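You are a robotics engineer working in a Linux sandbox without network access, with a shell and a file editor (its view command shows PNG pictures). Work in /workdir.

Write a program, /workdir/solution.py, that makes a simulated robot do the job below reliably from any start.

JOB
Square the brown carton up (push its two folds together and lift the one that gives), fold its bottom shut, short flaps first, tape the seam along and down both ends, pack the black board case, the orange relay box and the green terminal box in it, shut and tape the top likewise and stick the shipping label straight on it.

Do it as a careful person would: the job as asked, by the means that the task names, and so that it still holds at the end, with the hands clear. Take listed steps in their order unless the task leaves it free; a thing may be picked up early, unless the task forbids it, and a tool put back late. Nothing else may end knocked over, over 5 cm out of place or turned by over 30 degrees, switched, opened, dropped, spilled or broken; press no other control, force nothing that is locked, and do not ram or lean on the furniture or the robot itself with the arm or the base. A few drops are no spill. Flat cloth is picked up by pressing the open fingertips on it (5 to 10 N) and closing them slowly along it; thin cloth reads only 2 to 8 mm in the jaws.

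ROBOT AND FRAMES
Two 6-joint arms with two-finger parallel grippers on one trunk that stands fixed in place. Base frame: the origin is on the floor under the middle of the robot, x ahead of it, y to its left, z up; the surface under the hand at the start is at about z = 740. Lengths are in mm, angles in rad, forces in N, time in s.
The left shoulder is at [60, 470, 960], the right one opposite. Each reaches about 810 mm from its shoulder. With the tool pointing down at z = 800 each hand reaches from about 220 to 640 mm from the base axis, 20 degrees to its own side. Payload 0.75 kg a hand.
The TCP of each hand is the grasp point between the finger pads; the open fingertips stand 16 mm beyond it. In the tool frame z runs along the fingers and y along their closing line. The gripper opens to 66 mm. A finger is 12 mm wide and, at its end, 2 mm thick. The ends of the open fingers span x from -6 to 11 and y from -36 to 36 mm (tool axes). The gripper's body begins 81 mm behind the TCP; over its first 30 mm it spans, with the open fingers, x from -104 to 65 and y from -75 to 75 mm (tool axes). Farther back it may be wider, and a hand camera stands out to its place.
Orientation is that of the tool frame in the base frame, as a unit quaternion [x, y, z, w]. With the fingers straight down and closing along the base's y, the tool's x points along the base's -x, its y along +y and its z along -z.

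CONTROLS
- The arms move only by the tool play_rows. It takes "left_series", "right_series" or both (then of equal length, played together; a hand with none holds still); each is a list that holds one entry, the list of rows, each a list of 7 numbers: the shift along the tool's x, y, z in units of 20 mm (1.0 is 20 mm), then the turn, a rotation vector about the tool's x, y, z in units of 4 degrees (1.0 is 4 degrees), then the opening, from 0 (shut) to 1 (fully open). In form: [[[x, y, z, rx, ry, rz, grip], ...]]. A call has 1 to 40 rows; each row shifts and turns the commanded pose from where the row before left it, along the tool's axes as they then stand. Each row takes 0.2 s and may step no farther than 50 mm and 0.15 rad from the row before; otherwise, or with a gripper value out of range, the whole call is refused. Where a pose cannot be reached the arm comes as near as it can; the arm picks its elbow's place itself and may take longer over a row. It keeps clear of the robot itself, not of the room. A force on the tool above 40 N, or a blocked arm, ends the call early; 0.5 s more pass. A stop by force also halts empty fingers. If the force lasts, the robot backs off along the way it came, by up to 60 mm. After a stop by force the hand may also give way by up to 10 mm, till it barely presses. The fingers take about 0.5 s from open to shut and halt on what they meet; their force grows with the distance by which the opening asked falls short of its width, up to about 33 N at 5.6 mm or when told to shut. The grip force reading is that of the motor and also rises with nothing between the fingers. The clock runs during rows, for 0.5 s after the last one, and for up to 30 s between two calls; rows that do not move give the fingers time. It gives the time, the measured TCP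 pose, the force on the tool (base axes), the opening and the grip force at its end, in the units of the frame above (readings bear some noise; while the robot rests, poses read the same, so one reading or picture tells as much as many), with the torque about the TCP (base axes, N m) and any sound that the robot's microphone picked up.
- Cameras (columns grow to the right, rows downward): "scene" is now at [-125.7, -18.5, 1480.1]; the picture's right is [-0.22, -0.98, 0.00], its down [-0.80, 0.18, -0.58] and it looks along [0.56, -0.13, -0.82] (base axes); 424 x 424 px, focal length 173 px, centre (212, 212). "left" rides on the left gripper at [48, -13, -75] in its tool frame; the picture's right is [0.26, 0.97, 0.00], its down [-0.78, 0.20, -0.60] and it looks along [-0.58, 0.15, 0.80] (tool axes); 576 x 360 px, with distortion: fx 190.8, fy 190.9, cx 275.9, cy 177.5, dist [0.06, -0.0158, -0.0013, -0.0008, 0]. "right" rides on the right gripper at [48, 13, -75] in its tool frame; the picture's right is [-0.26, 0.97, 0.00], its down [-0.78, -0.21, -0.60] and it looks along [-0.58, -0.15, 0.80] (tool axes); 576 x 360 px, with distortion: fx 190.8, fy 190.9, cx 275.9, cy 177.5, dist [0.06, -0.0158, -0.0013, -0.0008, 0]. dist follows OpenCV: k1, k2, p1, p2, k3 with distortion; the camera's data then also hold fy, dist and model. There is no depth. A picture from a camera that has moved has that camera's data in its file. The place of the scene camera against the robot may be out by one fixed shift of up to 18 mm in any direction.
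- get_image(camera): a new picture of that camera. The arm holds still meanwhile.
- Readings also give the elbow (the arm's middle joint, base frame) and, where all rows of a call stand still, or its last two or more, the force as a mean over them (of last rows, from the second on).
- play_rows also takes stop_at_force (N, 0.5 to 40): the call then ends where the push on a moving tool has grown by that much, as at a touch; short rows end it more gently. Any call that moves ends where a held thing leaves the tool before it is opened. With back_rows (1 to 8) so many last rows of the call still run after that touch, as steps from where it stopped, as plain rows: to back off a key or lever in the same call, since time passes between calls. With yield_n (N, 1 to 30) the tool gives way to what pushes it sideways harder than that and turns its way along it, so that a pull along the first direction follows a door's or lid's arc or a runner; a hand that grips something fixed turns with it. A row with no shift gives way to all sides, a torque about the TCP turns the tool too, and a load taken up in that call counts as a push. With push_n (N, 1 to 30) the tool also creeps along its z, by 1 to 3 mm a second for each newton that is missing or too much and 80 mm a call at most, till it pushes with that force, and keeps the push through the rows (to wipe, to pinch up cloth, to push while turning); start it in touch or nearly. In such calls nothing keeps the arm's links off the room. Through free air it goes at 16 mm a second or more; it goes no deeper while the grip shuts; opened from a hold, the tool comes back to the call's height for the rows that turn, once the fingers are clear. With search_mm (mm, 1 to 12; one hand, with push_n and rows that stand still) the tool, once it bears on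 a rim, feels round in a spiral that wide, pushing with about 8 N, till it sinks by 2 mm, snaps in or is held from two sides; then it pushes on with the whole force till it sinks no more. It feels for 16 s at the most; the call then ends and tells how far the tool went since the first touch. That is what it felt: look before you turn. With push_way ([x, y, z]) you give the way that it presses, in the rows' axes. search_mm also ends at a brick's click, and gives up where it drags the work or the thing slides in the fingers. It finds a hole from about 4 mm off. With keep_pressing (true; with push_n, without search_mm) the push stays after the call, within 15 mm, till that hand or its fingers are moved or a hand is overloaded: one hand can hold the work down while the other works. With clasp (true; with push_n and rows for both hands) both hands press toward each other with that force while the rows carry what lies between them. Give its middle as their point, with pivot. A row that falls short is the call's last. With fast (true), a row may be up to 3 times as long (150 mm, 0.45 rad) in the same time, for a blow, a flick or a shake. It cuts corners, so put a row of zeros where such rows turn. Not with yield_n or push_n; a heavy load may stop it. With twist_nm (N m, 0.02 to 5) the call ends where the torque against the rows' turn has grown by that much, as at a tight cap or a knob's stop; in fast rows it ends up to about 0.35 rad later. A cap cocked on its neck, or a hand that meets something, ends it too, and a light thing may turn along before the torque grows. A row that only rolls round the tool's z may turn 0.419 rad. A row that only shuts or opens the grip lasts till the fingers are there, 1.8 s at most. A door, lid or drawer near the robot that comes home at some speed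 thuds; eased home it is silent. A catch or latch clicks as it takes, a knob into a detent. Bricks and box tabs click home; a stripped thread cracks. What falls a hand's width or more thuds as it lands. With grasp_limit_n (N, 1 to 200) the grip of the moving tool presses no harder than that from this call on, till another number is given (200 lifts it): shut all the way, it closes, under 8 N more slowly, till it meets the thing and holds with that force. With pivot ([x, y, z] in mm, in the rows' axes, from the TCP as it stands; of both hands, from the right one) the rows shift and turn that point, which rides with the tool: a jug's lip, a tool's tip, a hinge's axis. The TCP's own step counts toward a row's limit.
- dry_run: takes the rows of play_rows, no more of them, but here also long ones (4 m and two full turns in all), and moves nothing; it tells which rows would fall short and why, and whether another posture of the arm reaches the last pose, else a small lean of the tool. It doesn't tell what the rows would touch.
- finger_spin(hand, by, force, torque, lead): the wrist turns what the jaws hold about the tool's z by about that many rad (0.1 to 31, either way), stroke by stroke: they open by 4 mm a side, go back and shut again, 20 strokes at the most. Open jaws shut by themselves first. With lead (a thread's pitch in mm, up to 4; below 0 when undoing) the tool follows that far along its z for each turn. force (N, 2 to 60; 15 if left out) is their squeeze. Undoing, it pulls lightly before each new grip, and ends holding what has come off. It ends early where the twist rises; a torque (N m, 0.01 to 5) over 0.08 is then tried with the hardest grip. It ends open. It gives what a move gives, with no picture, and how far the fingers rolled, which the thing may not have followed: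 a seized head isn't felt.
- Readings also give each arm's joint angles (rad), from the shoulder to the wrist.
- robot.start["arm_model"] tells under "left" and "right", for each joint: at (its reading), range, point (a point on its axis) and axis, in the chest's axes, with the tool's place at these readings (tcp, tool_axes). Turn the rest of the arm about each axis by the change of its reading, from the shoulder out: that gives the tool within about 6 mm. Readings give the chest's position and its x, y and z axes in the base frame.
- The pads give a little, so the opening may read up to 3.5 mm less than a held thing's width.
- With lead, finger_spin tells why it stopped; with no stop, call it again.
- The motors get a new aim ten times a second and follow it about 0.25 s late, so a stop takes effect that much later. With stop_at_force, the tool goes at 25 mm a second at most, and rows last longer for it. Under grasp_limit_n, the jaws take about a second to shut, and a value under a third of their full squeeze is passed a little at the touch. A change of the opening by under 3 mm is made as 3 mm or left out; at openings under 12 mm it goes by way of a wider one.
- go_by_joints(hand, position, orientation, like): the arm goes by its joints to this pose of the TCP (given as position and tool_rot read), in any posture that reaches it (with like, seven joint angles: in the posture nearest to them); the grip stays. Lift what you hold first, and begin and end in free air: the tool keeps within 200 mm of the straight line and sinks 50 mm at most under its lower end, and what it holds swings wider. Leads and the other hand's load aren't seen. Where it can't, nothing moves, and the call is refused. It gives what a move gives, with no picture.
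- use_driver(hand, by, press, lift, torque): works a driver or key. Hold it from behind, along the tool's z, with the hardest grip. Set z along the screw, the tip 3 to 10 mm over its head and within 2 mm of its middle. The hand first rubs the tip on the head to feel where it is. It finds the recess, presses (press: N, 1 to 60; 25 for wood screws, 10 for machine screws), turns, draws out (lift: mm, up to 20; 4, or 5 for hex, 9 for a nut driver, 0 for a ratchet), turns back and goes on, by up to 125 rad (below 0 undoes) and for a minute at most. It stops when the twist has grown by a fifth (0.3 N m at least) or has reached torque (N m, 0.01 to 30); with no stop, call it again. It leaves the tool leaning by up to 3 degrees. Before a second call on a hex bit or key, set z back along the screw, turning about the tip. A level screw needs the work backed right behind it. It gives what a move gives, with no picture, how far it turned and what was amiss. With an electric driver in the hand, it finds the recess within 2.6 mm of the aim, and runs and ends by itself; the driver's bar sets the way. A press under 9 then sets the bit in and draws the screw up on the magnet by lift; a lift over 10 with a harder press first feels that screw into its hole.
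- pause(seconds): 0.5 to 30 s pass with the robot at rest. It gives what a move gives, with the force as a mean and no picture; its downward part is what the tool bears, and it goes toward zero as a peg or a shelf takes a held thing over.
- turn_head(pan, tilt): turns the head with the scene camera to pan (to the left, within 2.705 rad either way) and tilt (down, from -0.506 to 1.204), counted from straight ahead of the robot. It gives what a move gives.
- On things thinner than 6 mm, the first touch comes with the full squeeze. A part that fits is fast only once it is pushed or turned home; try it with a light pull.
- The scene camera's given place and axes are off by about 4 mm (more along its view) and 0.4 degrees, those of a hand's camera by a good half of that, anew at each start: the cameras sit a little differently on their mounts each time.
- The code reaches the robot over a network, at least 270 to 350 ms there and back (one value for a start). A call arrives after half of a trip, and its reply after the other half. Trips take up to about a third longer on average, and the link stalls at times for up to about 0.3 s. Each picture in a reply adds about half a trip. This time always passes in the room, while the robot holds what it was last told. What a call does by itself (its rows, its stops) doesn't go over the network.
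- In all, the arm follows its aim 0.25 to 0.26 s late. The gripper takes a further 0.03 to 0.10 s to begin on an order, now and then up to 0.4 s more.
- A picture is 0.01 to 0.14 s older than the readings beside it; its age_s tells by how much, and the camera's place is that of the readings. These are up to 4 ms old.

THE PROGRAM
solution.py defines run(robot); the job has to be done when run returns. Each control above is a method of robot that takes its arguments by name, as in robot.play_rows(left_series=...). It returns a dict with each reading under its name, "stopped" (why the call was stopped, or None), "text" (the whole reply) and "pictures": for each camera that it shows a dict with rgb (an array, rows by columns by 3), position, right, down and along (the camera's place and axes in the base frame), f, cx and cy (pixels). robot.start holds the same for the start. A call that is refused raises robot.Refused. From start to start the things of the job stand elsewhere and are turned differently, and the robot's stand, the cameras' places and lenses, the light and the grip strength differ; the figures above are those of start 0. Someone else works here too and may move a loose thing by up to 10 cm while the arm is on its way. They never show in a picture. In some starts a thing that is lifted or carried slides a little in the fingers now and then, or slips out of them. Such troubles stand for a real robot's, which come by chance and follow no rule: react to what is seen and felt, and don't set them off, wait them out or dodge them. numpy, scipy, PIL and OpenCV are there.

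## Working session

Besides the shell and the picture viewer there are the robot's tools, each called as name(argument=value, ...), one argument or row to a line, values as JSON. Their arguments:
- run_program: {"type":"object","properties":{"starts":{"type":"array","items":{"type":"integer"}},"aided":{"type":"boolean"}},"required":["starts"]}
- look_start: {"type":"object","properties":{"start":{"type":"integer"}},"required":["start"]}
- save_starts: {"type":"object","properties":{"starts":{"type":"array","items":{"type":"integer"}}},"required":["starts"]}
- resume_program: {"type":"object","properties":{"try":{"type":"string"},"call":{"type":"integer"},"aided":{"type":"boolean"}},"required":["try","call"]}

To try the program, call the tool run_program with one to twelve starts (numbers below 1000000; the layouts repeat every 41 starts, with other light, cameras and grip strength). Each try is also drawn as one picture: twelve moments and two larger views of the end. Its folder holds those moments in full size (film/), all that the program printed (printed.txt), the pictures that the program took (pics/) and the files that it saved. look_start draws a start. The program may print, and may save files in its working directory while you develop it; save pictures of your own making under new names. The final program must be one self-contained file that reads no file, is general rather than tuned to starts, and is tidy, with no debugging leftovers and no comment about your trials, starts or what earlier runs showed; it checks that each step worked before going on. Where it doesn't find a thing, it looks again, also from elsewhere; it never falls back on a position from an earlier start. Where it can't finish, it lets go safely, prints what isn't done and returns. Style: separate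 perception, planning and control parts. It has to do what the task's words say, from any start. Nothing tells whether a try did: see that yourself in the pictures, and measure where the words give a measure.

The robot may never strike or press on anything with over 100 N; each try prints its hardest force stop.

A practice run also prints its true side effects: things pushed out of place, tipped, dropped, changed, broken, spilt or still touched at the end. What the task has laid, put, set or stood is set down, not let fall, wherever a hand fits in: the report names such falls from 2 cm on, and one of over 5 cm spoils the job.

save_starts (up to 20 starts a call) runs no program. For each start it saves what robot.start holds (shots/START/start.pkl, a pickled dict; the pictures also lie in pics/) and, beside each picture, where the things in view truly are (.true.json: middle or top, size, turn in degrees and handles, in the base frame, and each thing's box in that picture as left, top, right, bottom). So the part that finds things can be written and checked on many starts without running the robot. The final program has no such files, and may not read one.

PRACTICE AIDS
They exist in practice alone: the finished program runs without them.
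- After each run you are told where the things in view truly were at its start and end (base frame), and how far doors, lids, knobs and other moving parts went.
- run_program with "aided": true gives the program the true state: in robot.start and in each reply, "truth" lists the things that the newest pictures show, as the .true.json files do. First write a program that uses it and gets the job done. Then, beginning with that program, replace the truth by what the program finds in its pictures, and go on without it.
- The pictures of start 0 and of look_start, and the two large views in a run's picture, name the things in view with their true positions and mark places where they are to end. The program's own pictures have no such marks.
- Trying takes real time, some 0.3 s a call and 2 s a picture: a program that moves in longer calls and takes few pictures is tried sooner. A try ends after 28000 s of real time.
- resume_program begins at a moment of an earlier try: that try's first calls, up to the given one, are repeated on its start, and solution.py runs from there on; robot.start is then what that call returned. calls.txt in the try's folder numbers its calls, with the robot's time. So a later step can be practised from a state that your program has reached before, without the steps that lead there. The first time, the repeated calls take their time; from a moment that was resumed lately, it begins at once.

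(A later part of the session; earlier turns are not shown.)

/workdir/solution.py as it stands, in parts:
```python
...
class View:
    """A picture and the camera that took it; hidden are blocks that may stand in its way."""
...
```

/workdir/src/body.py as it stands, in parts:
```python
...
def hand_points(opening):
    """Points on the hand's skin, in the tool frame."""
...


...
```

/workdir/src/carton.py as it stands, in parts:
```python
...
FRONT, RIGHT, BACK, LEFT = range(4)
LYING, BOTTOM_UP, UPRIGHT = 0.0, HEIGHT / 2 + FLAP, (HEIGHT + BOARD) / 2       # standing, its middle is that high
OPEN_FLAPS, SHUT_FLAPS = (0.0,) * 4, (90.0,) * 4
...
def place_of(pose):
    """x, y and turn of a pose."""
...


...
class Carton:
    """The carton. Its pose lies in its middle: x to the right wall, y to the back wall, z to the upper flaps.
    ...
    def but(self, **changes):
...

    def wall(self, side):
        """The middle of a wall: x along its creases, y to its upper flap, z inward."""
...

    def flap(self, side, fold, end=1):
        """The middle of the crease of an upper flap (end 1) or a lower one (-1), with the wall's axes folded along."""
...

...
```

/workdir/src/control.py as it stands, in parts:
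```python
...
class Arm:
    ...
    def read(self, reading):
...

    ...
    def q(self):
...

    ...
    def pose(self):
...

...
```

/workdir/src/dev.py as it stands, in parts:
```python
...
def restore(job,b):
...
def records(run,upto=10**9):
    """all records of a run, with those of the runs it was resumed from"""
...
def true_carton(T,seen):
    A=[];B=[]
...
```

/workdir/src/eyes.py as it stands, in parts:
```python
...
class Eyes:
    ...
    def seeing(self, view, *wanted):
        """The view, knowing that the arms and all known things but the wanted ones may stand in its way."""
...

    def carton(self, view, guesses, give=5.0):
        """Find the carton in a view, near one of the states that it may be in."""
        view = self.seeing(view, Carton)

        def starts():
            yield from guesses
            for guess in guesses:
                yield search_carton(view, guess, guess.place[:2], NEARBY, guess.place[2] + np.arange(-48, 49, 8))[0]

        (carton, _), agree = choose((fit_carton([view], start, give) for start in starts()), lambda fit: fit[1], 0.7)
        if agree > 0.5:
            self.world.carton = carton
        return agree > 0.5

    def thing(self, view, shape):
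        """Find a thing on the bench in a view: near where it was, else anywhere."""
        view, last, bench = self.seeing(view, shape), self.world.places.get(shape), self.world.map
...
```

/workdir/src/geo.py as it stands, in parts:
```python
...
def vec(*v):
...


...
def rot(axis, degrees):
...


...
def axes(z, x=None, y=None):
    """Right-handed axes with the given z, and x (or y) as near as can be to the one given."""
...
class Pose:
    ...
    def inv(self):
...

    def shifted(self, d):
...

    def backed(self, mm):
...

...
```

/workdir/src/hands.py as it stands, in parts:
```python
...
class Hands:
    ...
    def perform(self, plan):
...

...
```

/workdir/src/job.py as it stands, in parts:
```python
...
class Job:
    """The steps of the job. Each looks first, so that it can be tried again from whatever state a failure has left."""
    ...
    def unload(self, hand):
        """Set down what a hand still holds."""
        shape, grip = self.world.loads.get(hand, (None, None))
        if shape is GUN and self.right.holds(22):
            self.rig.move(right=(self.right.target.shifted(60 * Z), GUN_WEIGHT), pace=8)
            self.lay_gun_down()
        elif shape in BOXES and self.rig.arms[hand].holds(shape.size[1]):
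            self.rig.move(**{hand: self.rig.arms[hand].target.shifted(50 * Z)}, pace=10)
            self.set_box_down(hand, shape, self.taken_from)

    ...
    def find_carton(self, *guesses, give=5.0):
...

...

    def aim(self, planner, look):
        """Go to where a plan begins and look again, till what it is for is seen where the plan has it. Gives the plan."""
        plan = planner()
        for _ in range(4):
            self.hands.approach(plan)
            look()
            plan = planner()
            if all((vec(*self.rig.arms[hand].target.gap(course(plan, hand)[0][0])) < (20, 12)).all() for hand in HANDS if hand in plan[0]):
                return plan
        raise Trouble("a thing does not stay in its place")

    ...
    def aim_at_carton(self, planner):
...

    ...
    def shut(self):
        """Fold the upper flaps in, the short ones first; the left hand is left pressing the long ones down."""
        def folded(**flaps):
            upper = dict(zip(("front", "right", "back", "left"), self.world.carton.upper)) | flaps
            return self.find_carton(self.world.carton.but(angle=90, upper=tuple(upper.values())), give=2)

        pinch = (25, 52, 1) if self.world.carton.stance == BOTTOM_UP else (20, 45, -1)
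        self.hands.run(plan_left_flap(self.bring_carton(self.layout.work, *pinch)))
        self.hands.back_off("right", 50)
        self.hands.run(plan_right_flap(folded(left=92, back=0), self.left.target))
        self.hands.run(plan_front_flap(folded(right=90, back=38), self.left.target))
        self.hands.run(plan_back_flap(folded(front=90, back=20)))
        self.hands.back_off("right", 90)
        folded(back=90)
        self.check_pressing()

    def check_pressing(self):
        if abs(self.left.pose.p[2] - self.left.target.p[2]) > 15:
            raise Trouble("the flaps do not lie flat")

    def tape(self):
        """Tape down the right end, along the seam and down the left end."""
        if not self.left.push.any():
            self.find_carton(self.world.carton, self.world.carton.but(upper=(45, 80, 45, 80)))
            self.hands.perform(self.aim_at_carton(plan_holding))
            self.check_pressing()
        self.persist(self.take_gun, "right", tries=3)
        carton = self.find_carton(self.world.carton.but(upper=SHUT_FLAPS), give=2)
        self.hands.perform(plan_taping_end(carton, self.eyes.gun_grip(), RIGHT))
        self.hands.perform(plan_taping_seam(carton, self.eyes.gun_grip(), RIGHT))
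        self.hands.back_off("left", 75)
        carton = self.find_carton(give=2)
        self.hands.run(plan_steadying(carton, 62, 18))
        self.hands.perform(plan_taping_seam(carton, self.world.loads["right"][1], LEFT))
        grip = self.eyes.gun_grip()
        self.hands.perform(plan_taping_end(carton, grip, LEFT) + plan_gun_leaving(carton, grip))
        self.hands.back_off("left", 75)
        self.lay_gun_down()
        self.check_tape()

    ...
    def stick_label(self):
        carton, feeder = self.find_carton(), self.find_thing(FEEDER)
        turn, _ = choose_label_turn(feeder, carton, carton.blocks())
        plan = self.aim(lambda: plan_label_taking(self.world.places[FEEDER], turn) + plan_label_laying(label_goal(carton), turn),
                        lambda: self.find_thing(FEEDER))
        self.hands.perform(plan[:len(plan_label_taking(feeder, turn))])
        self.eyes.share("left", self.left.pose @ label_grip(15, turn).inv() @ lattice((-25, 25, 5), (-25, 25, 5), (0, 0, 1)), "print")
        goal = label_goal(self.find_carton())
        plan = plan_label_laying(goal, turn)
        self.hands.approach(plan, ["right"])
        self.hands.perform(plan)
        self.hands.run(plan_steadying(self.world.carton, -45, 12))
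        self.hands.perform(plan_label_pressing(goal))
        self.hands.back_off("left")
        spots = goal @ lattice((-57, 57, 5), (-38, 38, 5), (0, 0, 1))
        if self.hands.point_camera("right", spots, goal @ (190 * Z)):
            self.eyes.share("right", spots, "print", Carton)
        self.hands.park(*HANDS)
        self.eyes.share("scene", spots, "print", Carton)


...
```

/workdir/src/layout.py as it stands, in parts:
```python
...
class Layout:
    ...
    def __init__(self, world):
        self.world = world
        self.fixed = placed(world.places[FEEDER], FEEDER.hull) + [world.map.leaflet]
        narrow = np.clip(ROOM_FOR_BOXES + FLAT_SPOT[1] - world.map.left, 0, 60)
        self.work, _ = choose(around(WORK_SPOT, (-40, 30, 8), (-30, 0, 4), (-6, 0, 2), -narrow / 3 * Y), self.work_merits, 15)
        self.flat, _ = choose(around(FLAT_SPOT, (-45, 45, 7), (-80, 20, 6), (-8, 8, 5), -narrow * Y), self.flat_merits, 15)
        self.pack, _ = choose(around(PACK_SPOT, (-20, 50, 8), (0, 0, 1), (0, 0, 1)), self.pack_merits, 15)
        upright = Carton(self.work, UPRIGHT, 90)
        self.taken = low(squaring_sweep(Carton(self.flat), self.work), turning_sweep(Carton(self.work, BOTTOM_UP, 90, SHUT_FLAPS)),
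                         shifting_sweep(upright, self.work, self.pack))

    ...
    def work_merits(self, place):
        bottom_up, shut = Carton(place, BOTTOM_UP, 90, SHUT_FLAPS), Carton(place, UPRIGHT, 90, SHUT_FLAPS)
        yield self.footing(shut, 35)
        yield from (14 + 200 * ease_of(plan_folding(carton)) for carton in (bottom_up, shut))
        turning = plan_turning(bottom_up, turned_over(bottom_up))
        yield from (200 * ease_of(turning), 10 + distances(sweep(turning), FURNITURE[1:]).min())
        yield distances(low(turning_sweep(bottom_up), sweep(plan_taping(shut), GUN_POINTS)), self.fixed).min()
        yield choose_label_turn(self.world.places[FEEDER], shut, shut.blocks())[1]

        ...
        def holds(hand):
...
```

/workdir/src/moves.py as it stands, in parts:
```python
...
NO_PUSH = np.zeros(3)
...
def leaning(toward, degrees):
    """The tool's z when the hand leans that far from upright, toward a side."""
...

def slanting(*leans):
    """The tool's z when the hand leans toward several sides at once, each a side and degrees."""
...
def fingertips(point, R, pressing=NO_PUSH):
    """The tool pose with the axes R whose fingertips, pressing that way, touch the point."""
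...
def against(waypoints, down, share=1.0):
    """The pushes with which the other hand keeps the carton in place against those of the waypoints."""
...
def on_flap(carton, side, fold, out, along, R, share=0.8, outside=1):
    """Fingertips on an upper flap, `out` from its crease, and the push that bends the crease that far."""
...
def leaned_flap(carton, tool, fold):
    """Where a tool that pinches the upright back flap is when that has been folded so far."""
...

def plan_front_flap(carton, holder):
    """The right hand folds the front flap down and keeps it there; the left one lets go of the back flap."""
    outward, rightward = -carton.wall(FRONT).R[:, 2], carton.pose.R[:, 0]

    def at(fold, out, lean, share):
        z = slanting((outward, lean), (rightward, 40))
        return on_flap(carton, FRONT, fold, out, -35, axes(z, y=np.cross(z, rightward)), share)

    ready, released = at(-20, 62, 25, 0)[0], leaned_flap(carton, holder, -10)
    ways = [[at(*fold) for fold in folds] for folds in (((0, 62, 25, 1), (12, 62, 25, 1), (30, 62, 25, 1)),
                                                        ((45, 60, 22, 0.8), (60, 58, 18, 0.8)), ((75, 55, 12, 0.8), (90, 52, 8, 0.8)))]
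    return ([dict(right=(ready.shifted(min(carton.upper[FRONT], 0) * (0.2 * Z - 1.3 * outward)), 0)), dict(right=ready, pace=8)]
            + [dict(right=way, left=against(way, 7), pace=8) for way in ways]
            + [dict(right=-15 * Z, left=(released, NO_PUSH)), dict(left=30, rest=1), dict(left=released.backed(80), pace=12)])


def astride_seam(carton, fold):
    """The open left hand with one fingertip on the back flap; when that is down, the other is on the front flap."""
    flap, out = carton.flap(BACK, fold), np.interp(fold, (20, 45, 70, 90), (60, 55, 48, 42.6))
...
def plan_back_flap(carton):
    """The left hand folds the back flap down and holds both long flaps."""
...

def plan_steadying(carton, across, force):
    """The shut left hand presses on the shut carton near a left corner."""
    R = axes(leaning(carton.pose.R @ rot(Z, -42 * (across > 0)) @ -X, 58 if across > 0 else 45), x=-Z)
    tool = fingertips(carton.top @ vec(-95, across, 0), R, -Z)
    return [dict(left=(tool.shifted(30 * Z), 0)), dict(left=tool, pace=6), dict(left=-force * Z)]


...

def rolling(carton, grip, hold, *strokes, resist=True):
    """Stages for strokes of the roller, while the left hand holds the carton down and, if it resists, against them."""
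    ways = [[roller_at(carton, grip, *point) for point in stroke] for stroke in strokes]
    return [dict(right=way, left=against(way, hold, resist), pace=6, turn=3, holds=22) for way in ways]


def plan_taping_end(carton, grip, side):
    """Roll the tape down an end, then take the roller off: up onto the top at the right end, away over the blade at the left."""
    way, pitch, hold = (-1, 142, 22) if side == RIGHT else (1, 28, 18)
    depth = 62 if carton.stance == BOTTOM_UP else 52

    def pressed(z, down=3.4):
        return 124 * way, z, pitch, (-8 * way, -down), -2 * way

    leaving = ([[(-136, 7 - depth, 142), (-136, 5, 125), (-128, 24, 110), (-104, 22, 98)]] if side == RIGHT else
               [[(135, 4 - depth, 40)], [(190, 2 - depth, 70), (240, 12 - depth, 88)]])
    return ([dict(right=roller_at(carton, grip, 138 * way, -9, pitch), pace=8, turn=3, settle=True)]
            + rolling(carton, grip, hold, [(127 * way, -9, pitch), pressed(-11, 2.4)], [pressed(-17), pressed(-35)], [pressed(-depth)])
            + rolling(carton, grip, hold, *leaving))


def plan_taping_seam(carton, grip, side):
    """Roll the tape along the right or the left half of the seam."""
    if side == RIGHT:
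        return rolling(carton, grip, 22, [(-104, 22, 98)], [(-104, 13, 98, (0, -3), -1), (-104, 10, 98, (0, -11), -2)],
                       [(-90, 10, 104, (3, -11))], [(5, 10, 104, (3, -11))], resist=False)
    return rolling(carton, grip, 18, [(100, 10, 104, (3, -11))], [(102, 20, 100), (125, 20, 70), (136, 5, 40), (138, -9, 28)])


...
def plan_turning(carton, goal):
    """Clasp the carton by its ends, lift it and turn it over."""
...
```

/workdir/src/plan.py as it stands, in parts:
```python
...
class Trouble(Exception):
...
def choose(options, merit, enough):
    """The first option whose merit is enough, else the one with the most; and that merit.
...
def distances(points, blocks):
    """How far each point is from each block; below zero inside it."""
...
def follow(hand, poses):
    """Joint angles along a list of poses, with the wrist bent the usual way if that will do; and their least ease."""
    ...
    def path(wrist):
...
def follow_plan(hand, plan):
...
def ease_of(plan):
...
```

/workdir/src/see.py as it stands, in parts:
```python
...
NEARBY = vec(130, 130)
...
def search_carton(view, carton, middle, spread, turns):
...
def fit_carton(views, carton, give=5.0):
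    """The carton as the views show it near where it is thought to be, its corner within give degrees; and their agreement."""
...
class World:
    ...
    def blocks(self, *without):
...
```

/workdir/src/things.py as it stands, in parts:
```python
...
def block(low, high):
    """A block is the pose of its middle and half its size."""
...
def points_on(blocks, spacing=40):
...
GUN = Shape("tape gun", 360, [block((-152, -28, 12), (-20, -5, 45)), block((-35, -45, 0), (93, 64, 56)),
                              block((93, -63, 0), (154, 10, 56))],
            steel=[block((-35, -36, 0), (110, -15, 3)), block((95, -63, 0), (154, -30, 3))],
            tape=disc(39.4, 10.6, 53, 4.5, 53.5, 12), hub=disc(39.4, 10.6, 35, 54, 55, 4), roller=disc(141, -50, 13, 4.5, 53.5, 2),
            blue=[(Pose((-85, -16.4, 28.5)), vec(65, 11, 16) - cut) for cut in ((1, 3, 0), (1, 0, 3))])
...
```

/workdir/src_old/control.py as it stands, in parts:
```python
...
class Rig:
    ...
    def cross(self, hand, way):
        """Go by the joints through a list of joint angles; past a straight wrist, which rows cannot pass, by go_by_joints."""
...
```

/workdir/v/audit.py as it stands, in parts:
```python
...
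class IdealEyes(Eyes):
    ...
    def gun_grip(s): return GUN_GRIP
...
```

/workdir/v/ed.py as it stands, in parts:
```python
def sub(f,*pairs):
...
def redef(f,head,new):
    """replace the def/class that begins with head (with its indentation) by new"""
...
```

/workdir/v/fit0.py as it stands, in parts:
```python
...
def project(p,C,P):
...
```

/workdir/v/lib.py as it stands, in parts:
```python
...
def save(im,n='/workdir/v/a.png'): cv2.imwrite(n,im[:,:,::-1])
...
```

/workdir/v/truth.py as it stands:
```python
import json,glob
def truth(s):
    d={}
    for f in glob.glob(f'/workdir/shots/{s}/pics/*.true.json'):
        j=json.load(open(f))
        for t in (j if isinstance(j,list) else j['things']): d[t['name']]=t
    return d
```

View /workdir/v/a.png

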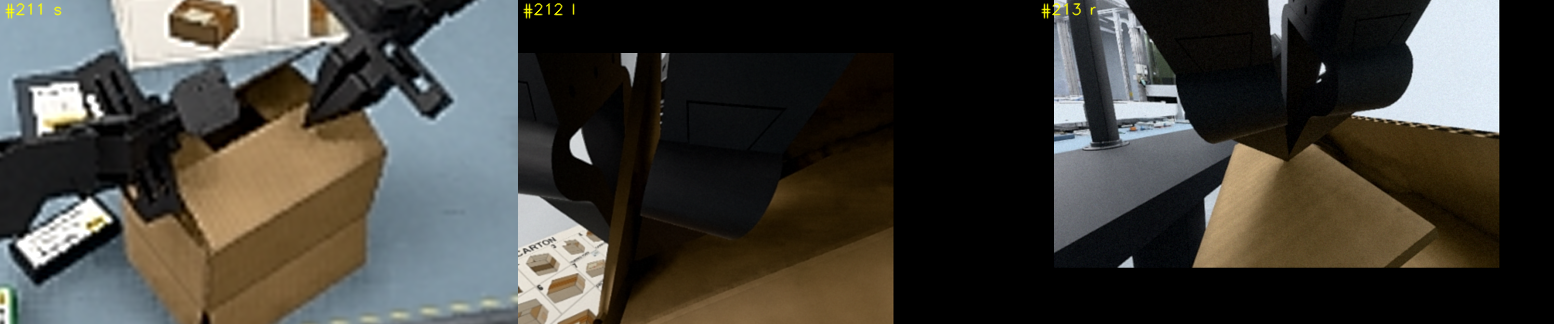

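```bash
cd /workdir && cat > v/d2.py <<'EOF'
import sys; sys.path.insert(0,'/workdir/v')
from lib import *
for r in records('last'):
    if r[0]=='start': s0=r[2]
    if r[0]=='step': st=r[3]
    if r[0]=='call' and r[1]==210: rep=r[4]
    if r[0]=='call' and r[1]==211: pic=r[4]['pictures']['scene']
job=Job(types.SimpleNamespace(start=s0)); restore(job,st)
for a in job.rig.arms.values(): a.read(rep)
T={t['name']:t for t in rep['truth']}; F,B,th=true_carton(T,set(T))
c=Carton(place_of(B),BOTTOM_UP,th,(60,88,38,88)); fl=c.blocks()[1]
P=job.left.pose@hand_points(3); d=distances(P,[fl])[0]; i=np.argsort(d)[:5]
print(np.c_[d[i],hand_points(3)[i],c.top.inv()@P[i]])
v=View(pic,job.rig.mounts['scene']); k=9; im=cv2.resize(pic['rgb'],None,fx=k,fy=k,interpolation=cv2.INTER_CUBIC); im=(255*(im/255.)**.6).astype(np.uint8)
for u in v.project(P): cv2.circle(im,tuple(map(int,(u+.5)*k)),2,(255,0,0),-1)
for u in v.project(points_on([fl],10)): cv2.circle(im,tuple(map(int,(u+.5)*k)),1,(0,255,0),-1)
u=(v.project(job.left.pose.backed(40).p[None])[0]*k).astype(int); save(im[u[1]-250:u[1]+300,u[0]-350:u[0]+400])
EOF
python3 v/d2.py
```

```text
[[   0.4  -20.   -50.   -81.  -109.1  -13.9   32.2]
 [   4.5  -20.   -75.   -81.  -110.4  -33.2   16.4]
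 [  19.5  -25.   -25.5  -68.   -94.8    7.7   43.5]
 [  19.6  -20.   -75.  -105.  -128.2  -42.6   29.4]
 [  19.8  -20.   -25.   -81.  -107.8    5.4   48.1]]
```

View /workdir/v/a.png

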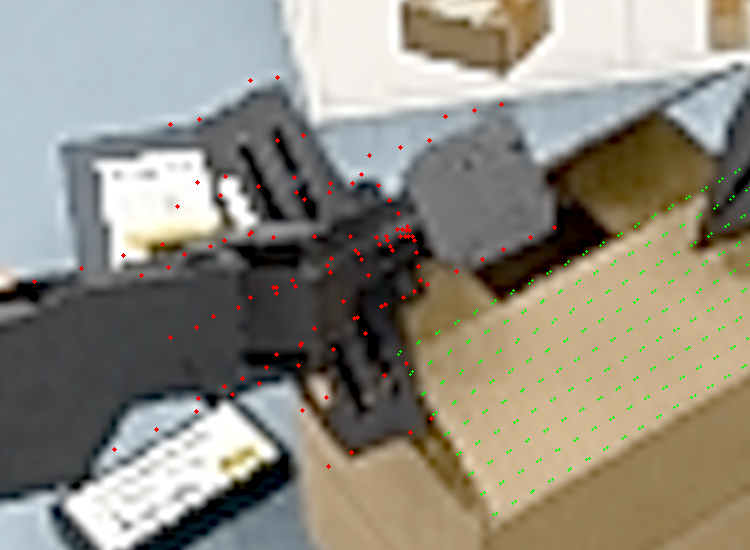

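```bash
cd /workdir && f(){ ./lg $1 2>/dev/null | grep -v '^#[0-9]* \(scene\|left\|right\)$' | awk '/^@5/{p=1} p&&/gun_grip/{q=1} q{print; n++} n>'$2'{exit}' | sed -E 's/g2[0-9]\.[0-9]//; s/sound[^:]*://' | cut -c1-165; }; f 59_8 38; f 58_17 36 | tail -24
```

```text
*317 gun_grip (-1 0 2)(-1 -2 -0) f0.67
#318 R(526 -453 998) e(1 -0 -1)1 F(9 -3 -12) 
#319 R(525 -452 997) e(-0 1 -2)0 F(7 -2 -12) 
#320 R(526 -453 1001) e(-0 0 3)1 F(10 -4 -10) 
#321 R(525 -452 999) e(-1 1 1)0 F(0 -0 -0) 
!#322 L(349 -127 930) e(-7 -4 -0)1 F(-6 9 26) R(519 -440 994) e(-1 1 -2)2 F(7 -7 -8)  |carton (317 -208 864) y-64 t90 FT=-2 heard: rip
!#323 L(349 -127 930) e(-7 -4 -0)1 F(-7 9 25) R(520 -439 972) e(0 2 -0)3 F(4 -6 1)  heard: rip
#324 L(349 -127 930) e(-7 -4 -0)1 F(-6 10 26) R(519 -438 943) e(-1 2 -2)3 F(3 -7 1) 
#325 L(348 -128 930) e(-8 -4 -1)1 F(-6 8 26) R(474 -346 1116) e(14 -26 -8)7 F(12 1 -5) 
#326 L(348 -128 930) e(-8 -4 -1)1 F(-5 8 26) R(462 -322 1123) e(1 -2 -1)2 F(10 1 -7) 
*329 gun_grip (0 -1 2)(-3 -7 -2) f0.60
#330 L(348 -128 930) e(-8 -5 -0)1 F(-5 8 26) R(460 -320 1123) e(0 -1 -3)1 F(3 0 -11) 
!#331 L(348 -128 930) e(-8 -5 -0)1 F(-5 6 26) R(461 -321 1112) e(1 -2 -2)4 F(-0 0 8)  heard: snap, rip
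!#332 L(348 -128 930) e(-8 -5 -0)1 F(-6 7 26) R(462 -322 1102) e(-0 3 -5)3 F(2 1 6)  heard: rip
!#333 L(349 -127 930) e(-7 -4 -0)1 F(-4 6 27) R(422 -241 1103) e(1 -2 -4)2 F(-2 -8 2)  heard: rip, rip
#334 L(331 -76 984) e(-3 -1 0)0 |carton (313 -201 864) y-65 t90
*335 carton bu (380 -170 -65) a88 (90 90 90 90) err(-3 1 0 -0) a88 f0.94
#336 L(332 -75 983) e(-2 0 -0)0
#337 L(395 -49 959) e(-2 -0 -0)0
#338 L(398 -48 957) e(0 -0 -2)1
#339 L(400 -47 962) e(2 1 3)1
#340 L(398 -48 957) e(-0 0 -2)1
!#341 L(397 -50 928) e(-0 -1 -1)1 heard: rip
#342 L(397 -51 928) e(-0 -2 -1)1 F(-9 7 20)
!#343 L(393 -55 928) e(-5 -7 -1)1 F(-4 3 19) R(383 -153 1104) e(6 -5 -2)1 F(0 -10 2)  |carton (252 -138 859) y-93 t88 heard: rip, rip
#344 L(393 -55 927) e(-5 -7 -1)1 F(-3 4 21) R(282 49 1095) e(23 -52 70)20 F(0 -11 -0) 
#345 L(393 -55 927) e(-5 -7 -1)1 F(-4 2 20) R(257 102 1039) e(-2 1 14)2 F(0 -12 4) 
*348 gun_grip (-3 -1 5)(-0 1 -2) f0.67
#349 R(255 98 1037) e(-3 1 13)2 F(-1 14 -3) 
#350 R(256 98 1024) e(-1 1 0)3 F(-1 0 7) 
#351 R(258 97 1020) e(-0 -0 -3)2 F(0 -5 4) 
#352 R(261 95 1025) e(3 -2 2)1 F(0 1 -4) 
#353 L(395 -53 927) e(-2 -5 -2)1 F(-0 -2 21) R(289 72 1022) e(25 -12 1)3 F(1 11 -1) 
#354 L(395 -53 927) e(-2 -5 -2)1 F(-1 -1 21) R(290 72 994) e(27 -12 -3)5 F(-0 3 8) 
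!#355 L(395 -52 926) e(-3 -4 -3)1 F(-1 -1 20) R(290 72 966) e(27 -13 -4)7 F(-1 4 9)  heard: rip
#356 L(395 -53 926) e(-3 -4 -3)1 F(-1 1 20) R(281 65 1011) e(10 -4 8)6 F(0 12 2) 
! at move:1740 < perform:1902 < tape:2230
! Trouble: the right fingers read 27 mm instead of 22 mm
#357 R(276 64 1004) e(5 -5 0)4
#211 L(341 -56 984) e(1 1 1)0 |carton (312 -185 864) y-67 t90
*212 carton bu (381 -155 -67) a87 (90 90 90 90) err(-3 4 0 1) a88 f0.97
#213 L(340 -55 982) e(-0 3 -2)0
#214 L(404 -35 958) e(-0 -1 -1)1
#215 L(404 -35 929) e(0 -1 1)0
#216 L(404 -37 928) e(0 -3 -1)1 F(-8 6 20)
!#217 L(405 -37 928) e(1 -3 -0)1 F(2 -2 21) R(380 -135 1109) e(1 0 -1)2 F(-0 -8 4)  |carton (309 -179 869) y-67 t90 heard: rip, rip
#218 L(404 -37 928) e(0 -3 -1)1 F(3 -1 20) R(295 60 1097) e(26 -63 68)25 F(-1 -12 -5)  |carton (311 -185 864) y-68 t90
#219 L(405 -36 928) e(1 -2 -1)1 F(1 -2 20) R(270 122 1033) e(1 -2 4)4 F(-0 -16 -3) 
*222 gun_grip (3 1 6)(1 -6 0) f0.62
#223 R(267 121 1028) e(-1 -0 -0)3 F(-0 19 -9) 
#224 R(268 121 1029) e(1 -0 1)1 F(1 19 -9) 
!#225 L(408 -34 928) e(4 0 -1)1 F(0 -1 21) R(275 108 1033) e(2 -0 7)2 F(-2 23 -5)  heard: rip
!#226 L(409 -33 929) e(5 1 -0)1 F(0 -2 21) R(283 104 1003) e(9 -4 1)2 F(-2 2 1)  |carton (314 -193 864) y-66 t90 heard: rip
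#227 L(408 -33 929) e(4 1 -0)1 F(-0 0 20) R(284 104 977) e(10 -5 2)2 F(-3 0 1) 
#228 L(406 -35 929) e(2 -1 -0)1 F(3 -1 21) R(284 90 1011) e(4 -1 1)1 F(1 15 -10) 
!#229 L(405 -36 929) e(1 -2 0)1 F(2 -0 21) R(302 43 1064) e(1 -0 -0)2 F(1 8 -9)  heard: snap
#230 R(352 -77 1187) e(0 -1 2)1 F(4 12 -3) 
#231 L(424 25 968) e(-1 -1 -1)0
#232 R(409 -537 927) e(16 153 114)43 F(-4 5 0) 
#233 R(390 -691 814) e(-3 -2 2)0 F(-6 8 0) 
*236 gun_grip (3 0 2)(-0 -11 1) f0.63
#237 R(390 -686 810) e(-2 -0 0)1 F(7 -9 -12) 
#238 R(391 -687 790) e(-2 -1 0)1 F(-4 6 0) 
```

```bash
cd /workdir && cat > v/d3.py <<'EOF'
import sys; sys.path.insert(0,'/workdir/v')
from lib import *
cs=[Carton(vec(*p),s,90,SHUT_FLAPS) for p in ((385,-160,-65),(385,-190,-65),(415,-190,-65),(415,-190,-71),(345,-190,-71),(400,-200,-75)) for s in (BOTTOM_UP,UPRIGHT)]
for c in cs: print(c.place,c.stance,'back',np.round(follow_plan('left',plan_back_flap(c))[1],2),np.degrees(min(follow_plan('left',plan_back_flap(c))[0],key=ease)).round(),'steady %.2f'%ease_of(plan_steadying(c,62,18)))
res=[]
P=hand_points(0)
for tip in ((-55,46),(-70,46)):
  res=[]
  for phi,lean,roll in itertools.product(range(20,76,8),range(46,72,6),range(0,360,15)):
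    R0=axes(leaning(rot(Z,-phi)@-X,lean),x=-Z)@rot(Z,roll); t=fingertips(vec(*tip,0),R0,-Z); p=t@P
    far=np.linalg.norm(p-vec(*tip,0),axis=1)>15
    ymin=p[far,1].min(); top=distances(p[far],[block((-113,-78,-200),(113,78,0))]).min(); zmin=p[:,2].min()
    if ymin<38 or top<4 or zmin<-60: continue
    qs=[follow('left',[c.top@t.shifted(30*Z),c.top@t]) for c in cs]
    e=min(q[1] for q in qs)
    if e>0: res.append((e,phi,lean,roll,ymin,top,zmin,min(np.degrees(q[0][-1][2]) for q in qs),min(np.degrees(q[0][-1][4]) for q in qs)))
  res.sort(reverse=True); print(tip)
  for r in res[:14]: print(np.round(r[0],2),np.round(r[1:]))
EOF
python3 v/d3.py
```

```text
[ 385. -160.  -65.] 124.0 back 0.36 [62. 36. 73.  5. 26. -7.] steady 0.49
[ 385. -160.  -65.] 49.6 back 0.18 [ 62.  42.  77.   8.  16. -10.] steady 0.37
[ 385. -190.  -65.] 124.0 back 0.44 [63. 41. 63.  2. 31. -3.] steady 0.41
[ 385. -190.  -65.] 49.6 back 0.26 [63. 47. 67.  3. 21. -4.] steady 0.30
[ 415. -190.  -65.] 124.0 back 0.34 [ 56.  45.  37.   7.  54. -11.] steady 0.31
[ 415. -190.  -65.] 49.6 back 0.32 [ 61.  50.  61.   8.  24. -10.] steady 0.21
[ 415. -190.  -71.] 124.0 back 0.2 [ 54.  50.  28.  14.  59. -19.] steady 0.07
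[ 415. -190.  -71.] 49.6 back 0.33 [ 58.  51.  60.  20.  27. -27.] steady 0.04
[ 345. -190.  -71.] 124.0 back 0.39 [ 65.  38.  69.   9.  28. -12.] steady 0.42
[ 345. -190.  -71.] 49.6 back 0.22 [ 65.  44.  73.  14.  18. -17.] steady 0.30
[ 400. -200.  -75.] 124.0 back -0.01 [ 55.  56.  17.  15.  65. -21.] steady -1.00
[ 400. -200.  -75.] 49.6 back 0.32 [ 59.  52.  58.  24.  29. -33.] steady -1.00
(-55, 46)
(-70, 46)
```

```bash
cd /workdir && cat > v/d3.py <<'EOF'
import sys; sys.path.insert(0,'/workdir/v')
from lib import *
cs=[Carton(vec(*p),s,90,SHUT_FLAPS) for p in ((385,-160,-65),(385,-190,-65),(415,-190,-65)) for s in (BOTTOM_UP,UPRIGHT)]
P=hand_points(0)
def ev(tip,phi,lean,roll):
    R0=axes(leaning(rot(Z,-phi)@-X,lean),x=-Z)@rot(Z,roll); t=fingertips(vec(*tip,0),R0,-Z); p=t@P
    far=np.linalg.norm(p-vec(*tip,0),axis=1)>15
    ymin=p[far,1].min(); top=distances(p[far],[block((-113,-78,-200),(113,78,0))]).min(); zmin=p[:,2].min()
    if ymin<30 or top<2 or zmin<-65: return
    qs=[follow('left',[c.top@t.shifted(30*Z),c.top@t]) for c in cs]
    e=min(q[1] for q in qs)
    if e>0: return (e,phi,lean,roll,ymin,top,zmin,min(np.degrees(q[0][-1][2]) for q in qs),min(np.degrees(q[0][-1][4]) for q in qs))
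print('now',np.round(ev((-95,62),42,58,0),2))
for tip in ((-55,50),(-70,50),(-85,50),(-70,58)):
  res=[r for a in itertools.product(range(12,76,6),range(40,80,6),range(0,360,15)) if (r:=ev(tip,*a))]
  res.sort(key=lambda r:-min(r[0]*100,r[4]-20,r[5]*4)); print(tip)
  for r in res[:5]: print(np.round(r[0],2),np.round(r[1:]))
EOF
python3 v/d3.py
```

```text
now [ 0.2 42.  58.   0.  51.4  4.7 -4.3 49.9 54.8]
(-55, 50)
0.12 [ 36.  58. 195.  35.   3. -31.  40.  48.]
0.11 [ 36.  58. 270.  31.   6. -11.  40.  48.]
0.12 [ 36.  58. 210.  31.   3. -27.  40.  48.]
0.11 [ 36.  58. 135.  32.   3. -18.  39.  48.]
0.11 [ 36.  64. 270.  35.   3. -23.  45.  49.]
(-70, 50)
0.17 [ 36.  58. 285.  35.   4. -11.  47.  48.]
0.19 [ 36.  58. 195.  35.   3. -31.  49.  47.]
0.18 [ 36.  64. 270.  35.   3. -23.  53.  49.]
0.16 [ 36.  52. 300.  33.   5.  -0.  40.  48.]
0.17 [ 36.  58. 300.  40.   3.  -7.  46.  48.]
(-85, 50)
0.18 [42. 58.  0. 39.  5. -4. 47. 54.]
0.18 [ 42.  58. 180.  41.   5. -29.  48.  54.]
0.18 [ 42.  52. 195.  38.   6. -16.  42.  53.]
0.17 [ 42.  58. 270.  40.   6. -11.  47.  54.]
0.17 [ 42.  52. 330.  36.   5.  -0.  40.  54.]
(-70, 58)
0.18 [ 36.  58. 180.  38.   5. -29.  48.  48.]
0.17 [ 36.  52. 195.  39.   6. -16.  41.  48.]
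0.17 [ 36.  58. 270.  39.   6. -11.  47.  48.]
0.18 [36. 58.  0. 37.  5. -4. 47. 48.]
0.16 [ 36.  52. 120.  36.   5.  -0.  40. -60.]
```

```bash
cd /workdir && grep -h "bench" runs/059_start*/log.txt | cut -d' ' -f3- | tr '\n' ';'; ls -d runs/059_start* | tr '\n' ' '; sed -n 1,200p v/audit.py | cut -c1-220
```

```text
near 345 left 230 leaflet (939 -195 802)  ;near 245 left 230 leaflet (799 -200 802)  ;near 295 left 180 leaflet (859 -360 802)  ;near 245 left 225 leaflet (789 -335 802)  ;near 275 left 230 leaflet (814 -210 802)  ;near 280 left 335 leaflet (879 -235 802)  ;near 295 left 180 leaflet (809 -465 802)  ;near 295 left 190 leaflet (899 -215 802)  ;near 250 left 180 leaflet (729 -350 802)  ;near 255 left 323 leaflet (829 -230 802)  ;near 240 left 375 leaflet (819 -190 802)  ;near 295 left 185 leaflet (879 -315 802)  ;runs/059_start0 runs/059_start1 runs/059_start13 runs/059_start14 runs/059_start19 runs/059_start2 runs/059_start25 runs/059_start27 runs/059_start3 runs/059_start30 runs/059_start5 runs/059_start8 import sys; sys.path.insert(0,'/workdir/v')
import lib; from lib import *
import traceback
NAMES={'label feeder':FEEDER,'blue tape gun':GUN,**{b.name:b for b in BOXES}}
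_Rig=Rig
class IdealRig(Rig):
    def __init__(s,robot): _Rig.__init__(s,robot); s.rows=0; s.worst={}; s.step=''
    def note(s,k,v):
        k=(s.step,k); s.worst[k]=min(s.worst.get(k,1e9),v)
    def play(s,paths,rest=0):
        for h,path in paths.items():
            a=s.arms[h]; s.rows+=(len(path)+rest+5)/len(paths); o=s.arms['left' if h=='right' else 'right']
            for q,op,push in path[::-3]:
                s.note('ease '+h,ease(q)*100)
                skin=np.vstack([hand_points(max(op,a.gap))]+[points_on([i]) for i in s.world.load(h,Pose())])
                for shape,pose in s.world.places.items():
                    if tool_pose(h,q).gap(pose)[0]<500 and shape is not s.target: s.note(shape.name.split()[0]+' '+h,clearances(h,q,skin,placed(pose,shape.hull)).min()+5)
                if s.world.map: s.note('leaflet '+h,clearances(h,q,skin,[s.world.map.leaflet]).min()+5)
                s.note('stand '+h,clearances(h,q,skin,FURNITURE[1:]).min())
                if abs(push).max()>3: s.note('q3 '+h,np.degrees(q[2])-45)
            a.goal=a.q_read=q=path[-1][0]; a.opening=path[-1][1]; a.push=path[-1][2]
            if a.opening>0 or not getattr(a,'held',0): a.gap=a.opening; a.held=0
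    def move(s,holds=None,**k):
        if holds: a=s.arms['right' if k.get('right') is not None else 'left']; a.held=a.gap=holds
        _Rig.move(s,holds=holds,**k)
    def jump(s,h,q): a=s.arms[h]; a.goal=a.q_read=q; a.exact=True; s.rows+=10
    def look(s,c): s.rows+=3
class IdealEyes(Eyes):
    def views(s,*a): return []
    def flat_carton(s,v): s.world.carton=Carton(s.flat); return True
    def calibrate(s,v): pass
    def bench(s):
        S=s.S; hid=s.world.blocks()
        for h in HANDS: hid+=arm_blocks(h,np.delete(np.array(S[h+'_joint angles']),2),66)
        s.world.map=BenchMap(View(S['pictures']['scene'],hidden=hid),points_on(s.world.blocks(Carton)))
    def carton(s,v,guesses,give=5): s.world.carton=guesses[0]; return True
    def thing(s,v,shape):
        if shape not in s.world.places: s.world.places[shape]=s.true[shape]
        return True
    def closely(s,shape,h): s.rig.target=shape; return True
    def gun_grip(s): return GUN_GRIP
    def share(s,*a): return 1
LAY=pickle.load(open('/workdir/v/layouts.pkl','rb'))
Rig,Eyes=IdealRig,IdealEyes
def layout_of(n):
    flat,P=LAY[n][:2]; return None,{sh:resting(*P[sh.name]) for sh in NAMES.values()},flat
def plot(job,cloud=None):
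    W=job.world; im=np.full((600,1300,3),255,np.uint8); px=lambda p:np.c_[400-p[:,1],780-p[:,0]].astype(np.int32)
    def poly(b,c):
        for pose,half in b: cv2.polylines(im,[cv2.convexHull(px(pose@(CORNERS*half)))],True,c,1)
    if job.layout:
        for p in job.layout.taken if cloud is None else cloud:
            if p[2]<830: cv2.circle(im,tuple(map(int,px(p[None])[0])),2,(255,0,0) if p[2]<785 else (255,190,190),-1)
    poly(W.blocks(),(0,0,0)); poly([W.map.leaflet],(0,0,255)); cv2.polylines(im,[px(vec(W.map.near,W.map.left,0)+np.array([(600,0,0),(0,0,0),(0,-1400,0.)]))],False,(0,160,0),2)
    return cv2.resize(im,None,fx=.5,fy=.5,interpolation=cv2.INTER_AREA)
def audit(n,verbose=False,skip_cal=True):
    S=start(n); T,true,flat=layout_of(n)
    for shape in NAMES.values():
        if shape not in true: print(n,'missing',shape.name); true[shape]=resting(600,300,0) if shape is not GUN else resting(470,-600,0)
    lib.Rig,lib.Eyes=IdealRig,IdealEyes; lib.print=lambda *a:None
    job=Job(types.SimpleNamespace(start=S)); rig=job.rig; rig.world=job.world; rig.target=None; e=job.eyes; e.S,e.T,e.true,e.flat=S,T,true,flat
    ev=[]; t0=time.time()
    def spy(o,name,f):
        g=getattr(o,name)
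        def w(*a,**k): r=g(*a,**k); ev.append(f(r,*a)); return r
        setattr(o,name,w)
    I=lambda v:'(%s)'%' '.join('%.0f'%x for x in v)
    spy(job,'set_box_down',lambda r,h,b,g:'%s:%s%s'%(b.name[0],h[0].upper(),I(place_of(g))))
    spy(job,'grasp_gun',lambda r,p:'G'+I(place_of(job.world.places[GUN]))+(str(job.gun_roll) if len(r)==6 else 's'))
    spy(job.hands,'park',lambda *a:setattr(rig,'target',None) or '')
    for name,step in job.steps():
        rig.step=name.split()[0]+name[-3:]; t1=time.time()
        try:
            if skip_cal and name.startswith('find the carton'): job.hands.park(*HANDS); e.flat_carton(None)
            else:
                if 'label' in name: rig.target=FEEDER
                step()
        except Trouble as tr:
            ev.append('FAIL %s: %s'%(name,tr))
            if verbose: traceback.print_exc()
            break
        if name.startswith('find the other'):
            L=job.layout; ev.append(' '.join(k+I(getattr(L,k)) for k,d in (('flat',FLAT_SPOT),('work',WORK_SPOT),('pack',PACK_SPOT)) if (getattr(L,k)!=d).any()))
            spy(L,'choose_nudge',lambda r,b:(setattr(rig,'target',b),'N%s:%s%s'%(b.name[0],list(r[0][0])[0][0],I(place_of(r[1]))))[1]); spy(L,'choose_drag',lambda r,f:'D'+''.join(h[0] for h in HANDS if h in r[0][0]))
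        if verbose: print(name,'%.1f s cpu'%(time.time()-t1),rig.rows/5)
    print(n,I(flat),'%.0fs cpu%.0f'%(rig.rows/5,time.time()-t0),*[x for x,_ in itertools.groupby(x for x in ev if x)],'|',*['%s/%s=%.0f'%(*k,v) for k,v in rig.worst.items() if v<(3 if not verbose else 15) and k[1]!="stan
    return job
if __name__=='__main__':
    ims=[plot(audit(int(n),len(sys.argv)==2)) for n in sys.argv[1:]]
    if len(ims)<9: tile(ims,min(2,len(ims)))
```

```bash
cd /workdir && cat > /tmp/e.py <<'EOF'
import sys; sys.path.insert(0,'/workdir/v')
from ed import *
redef('moves','def plan_front_flap(','''
def plan_front_flap(carton, holder):
    """The right hand folds the front flap down and keeps it there; the left one makes way, then lets go of the back flap."""
    outward, rightward = -carton.wall(FRONT).R[:, 2], carton.pose.R[:, 0]

    def stage(*folds):
        way = []
        for fold, out, lean, share in folds:
            z = slanting((outward, lean), (rightward, 40))
            way.append(on_flap(carton, FRONT, fold, out, -35, axes(z, y=np.cross(z, rightward)), share))
        return dict(right=way, left=against(way, 7), pace=8)

    ready, upright = stage((-20, 62, 25, 0))["right"][0][0], [leaned_flap(carton, holder, fold) for fold in (-10, -20, -32)]
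    return [dict(right=(ready.shifted(min(carton.upper[FRONT], 0) * (0.2 * Z - 1.3 * outward)), 0)), dict(right=ready, pace=8),
            stage((0, 62, 25, 1), (12, 62, 25, 1), (30, 62, 25, 1), (42, 60, 22, 0.8)), dict(left=upright, turn=3),
            stage((60, 58, 18, 0.8), (75, 55, 12, 0.8), (90, 52, 8, 0.8)),
            dict(right=-15 * Z, left=NO_PUSH), dict(left=34, rest=1), dict(left=upright[-1].backed(80), pace=12)]
''')
redef('moves','def plan_steadying(','''
def plan_steadying(carton, side):
    """The shut left hand presses on the shut carton, at its back beside the tape gun's way or at its front beside the label."""
    spot, heading, lean, roll, force = ((-70, 52), -36, 58, -68, 24) if side == BACK else ((-95, -45), 0, 45, 0, 12)
    R = axes(leaning(carton.pose.R @ rot(Z, heading) @ -X, lean), x=-Z) @ rot(Z, roll)
    tool = fingertips(carton.top @ vec(*spot, 0), R, -Z)
    return [dict(left=(tool.shifted(30 * Z), 0)), dict(left=tool, pace=6), dict(left=-force * Z)]
''')
sub('moves','''    way, pitch, hold = (-1, 142, 22) if side == RIGHT else (1, 28, 18)
''','''    way, pitch = (-1, 142) if side == RIGHT else (1, 28)
''','def rolling(carton, grip, hold, *strokes','def rolling(carton, grip, *strokes','against(way, hold, resist)','against(way, 23, resist)',
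'rolling(carton, grip, hold, [(127','rolling(carton, grip, [(127','rolling(carton, grip, hold, *leaving)','rolling(carton, grip, *leaving)',
'rolling(carton, grip, 22, ','rolling(carton, grip, ','rolling(carton, grip, 18, ','rolling(carton, grip, ')
sub('layout','''        turning = plan_turning(bottom_up''','''        for carton in (bottom_up, shut):
            yield from (5 + 50 * ease_of(plan) for plan in (plan_back_flap(carton), plan_steadying(carton, BACK)))
        turning = plan_turning(bottom_up''','(-40, 30, 8), (-30, 0, 4), (-6, 0, 2)','(-40, 40, 9), (-30, 20, 6), (-6, 6, 3)')
sub('job','plan_steadying(carton, 62, 18)','plan_steadying(carton, BACK)','plan_steadying(self.world.carton, -45, 12)','plan_steadying(self.world.carton, FRONT)',
'if shape is GUN and self.right.holds(22):','if shape is GUN and self.right.gap > 12:',
'''        pinch = (25, 52, 1) if''','''        if min(self.find_flaps().upper) > 35:
            return self.hold_shut()
        pinch = (25, 52, 1) if''','folded(front=90, back=20)','folded(front=90, back=15)',
'''    def check_pressing(self):''','''    def hold_shut(self):
        self.hands.perform(self.aim_at_carton(plan_holding))
        self.check_pressing()

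    def check_pressing(self):''','''            self.find_carton(self.world.carton, self.world.carton.but(upper=(45, 80, 45, 80)))
            self.hands.perform(self.aim_at_carton(plan_holding))
            self.check_pressing()
''','''            self.find_flaps()
            self.hold_shut()
''','''    def aim(self, planner, look):''','''    def find_flaps(self):
        """Find the standing carton, whose upper flaps may have sprung back from any stage of their folding."""
        sprung = (0, 0, 0, 45), (0, 45, 15, 45), (25, 88, 15, 88), (48, 88, 15, 88), (48, 88, 48, 88)
        return self.find_carton(self.world.carton, *(self.world.carton.but(upper=upper) for upper in sprung))

    def aim(self, planner, look):''',
'''        grip = self.eyes.gun_grip()
        self.hands.perform(plan_taping_end(carton, grip, LEFT)''','''        grip, carton = self.eyes.gun_grip(), self.find_carton(give=2)
        self.hands.perform(plan_taping_end(carton, grip, LEFT)''')
redef('eyes','    def carton(self','''
    def carton(self, view, guesses, give=5.0):
        """Find the carton in a view, near one of the states that it may be in."""
        view = self.seeing(view, Carton)

        def fits():
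            yield max((fit_carton([view], guess, give) for guess in guesses), key=lambda fit: fit[1])
            for guess in guesses:
                start, _ = search_carton(view, guess, guess.place[:2], NEARBY, guess.place[2] + np.arange(-48, 49, 8))
                yield fit_carton([view], start, give)

        (carton, _), agree = choose(fits(), lambda fit: fit[1], 0.72)
        if agree > 0.58:
            self.world.carton = carton
        return agree > 0.58
''')
EOF
python3 /tmp/e.py; v/aud 0 3 25 17 8 38
```

```text
0 (450 -180 -90) 1163s cpu14 flat(435 -190 -72) work(425 -180 -65) pack(435 -255 -110) Dlr Gs o:L(400 110 -60) b:L(395 -35 135) o:L(395 -35 -25) g:L(380 -35 155) | square up/q3 left=2 tapetom/q3 left=1
3 (346 -207 -80) 1174s cpu25 flat(360 -210 -68) work(345 -190 -71) Dlr g:L(540 150 180) | stick on/stand left=-3
25 (474 -302 -66) 1295s cpu33 flat(405 -190 -72) work(425 -190 -65) pack(405 -255 -110) Dr Gs b:R(460 110 30) g:R(620 -150 -120) Dlr Dr o:L(340 150 0) g:R(350 -35 155) | tapetom/q3 left=-4 tapetop/q3 left=-1 stick on/ease left=3
17 (426 -135 -90) 1174s cpu13 flat(405 -130 -72) work(385 -170 -65) Dlr Gs o:L(400 110 -60) |
8 (483 -268 -84) 1287s cpu29 flat(405 -190 -72) work(395 -180 -65) pack(405 -255 -110) Dr b:L(440 50 180) g:R(340 70 60) Dlr b:L(460 90 180) Dr g:L(340 110 0) |
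38 (530 -212 -116) 1231s cpu30 flat(405 -190 -72) work(365 -190 -65) Dlr Gs o:L(500 30 120) Dr Ng:l(594 142 92) g:L(350 -35 135) | turnver/stand left=-3
```

```bash
cd /workdir && ./mk stop=5
```

```text
01:53:41 2500 lines
```

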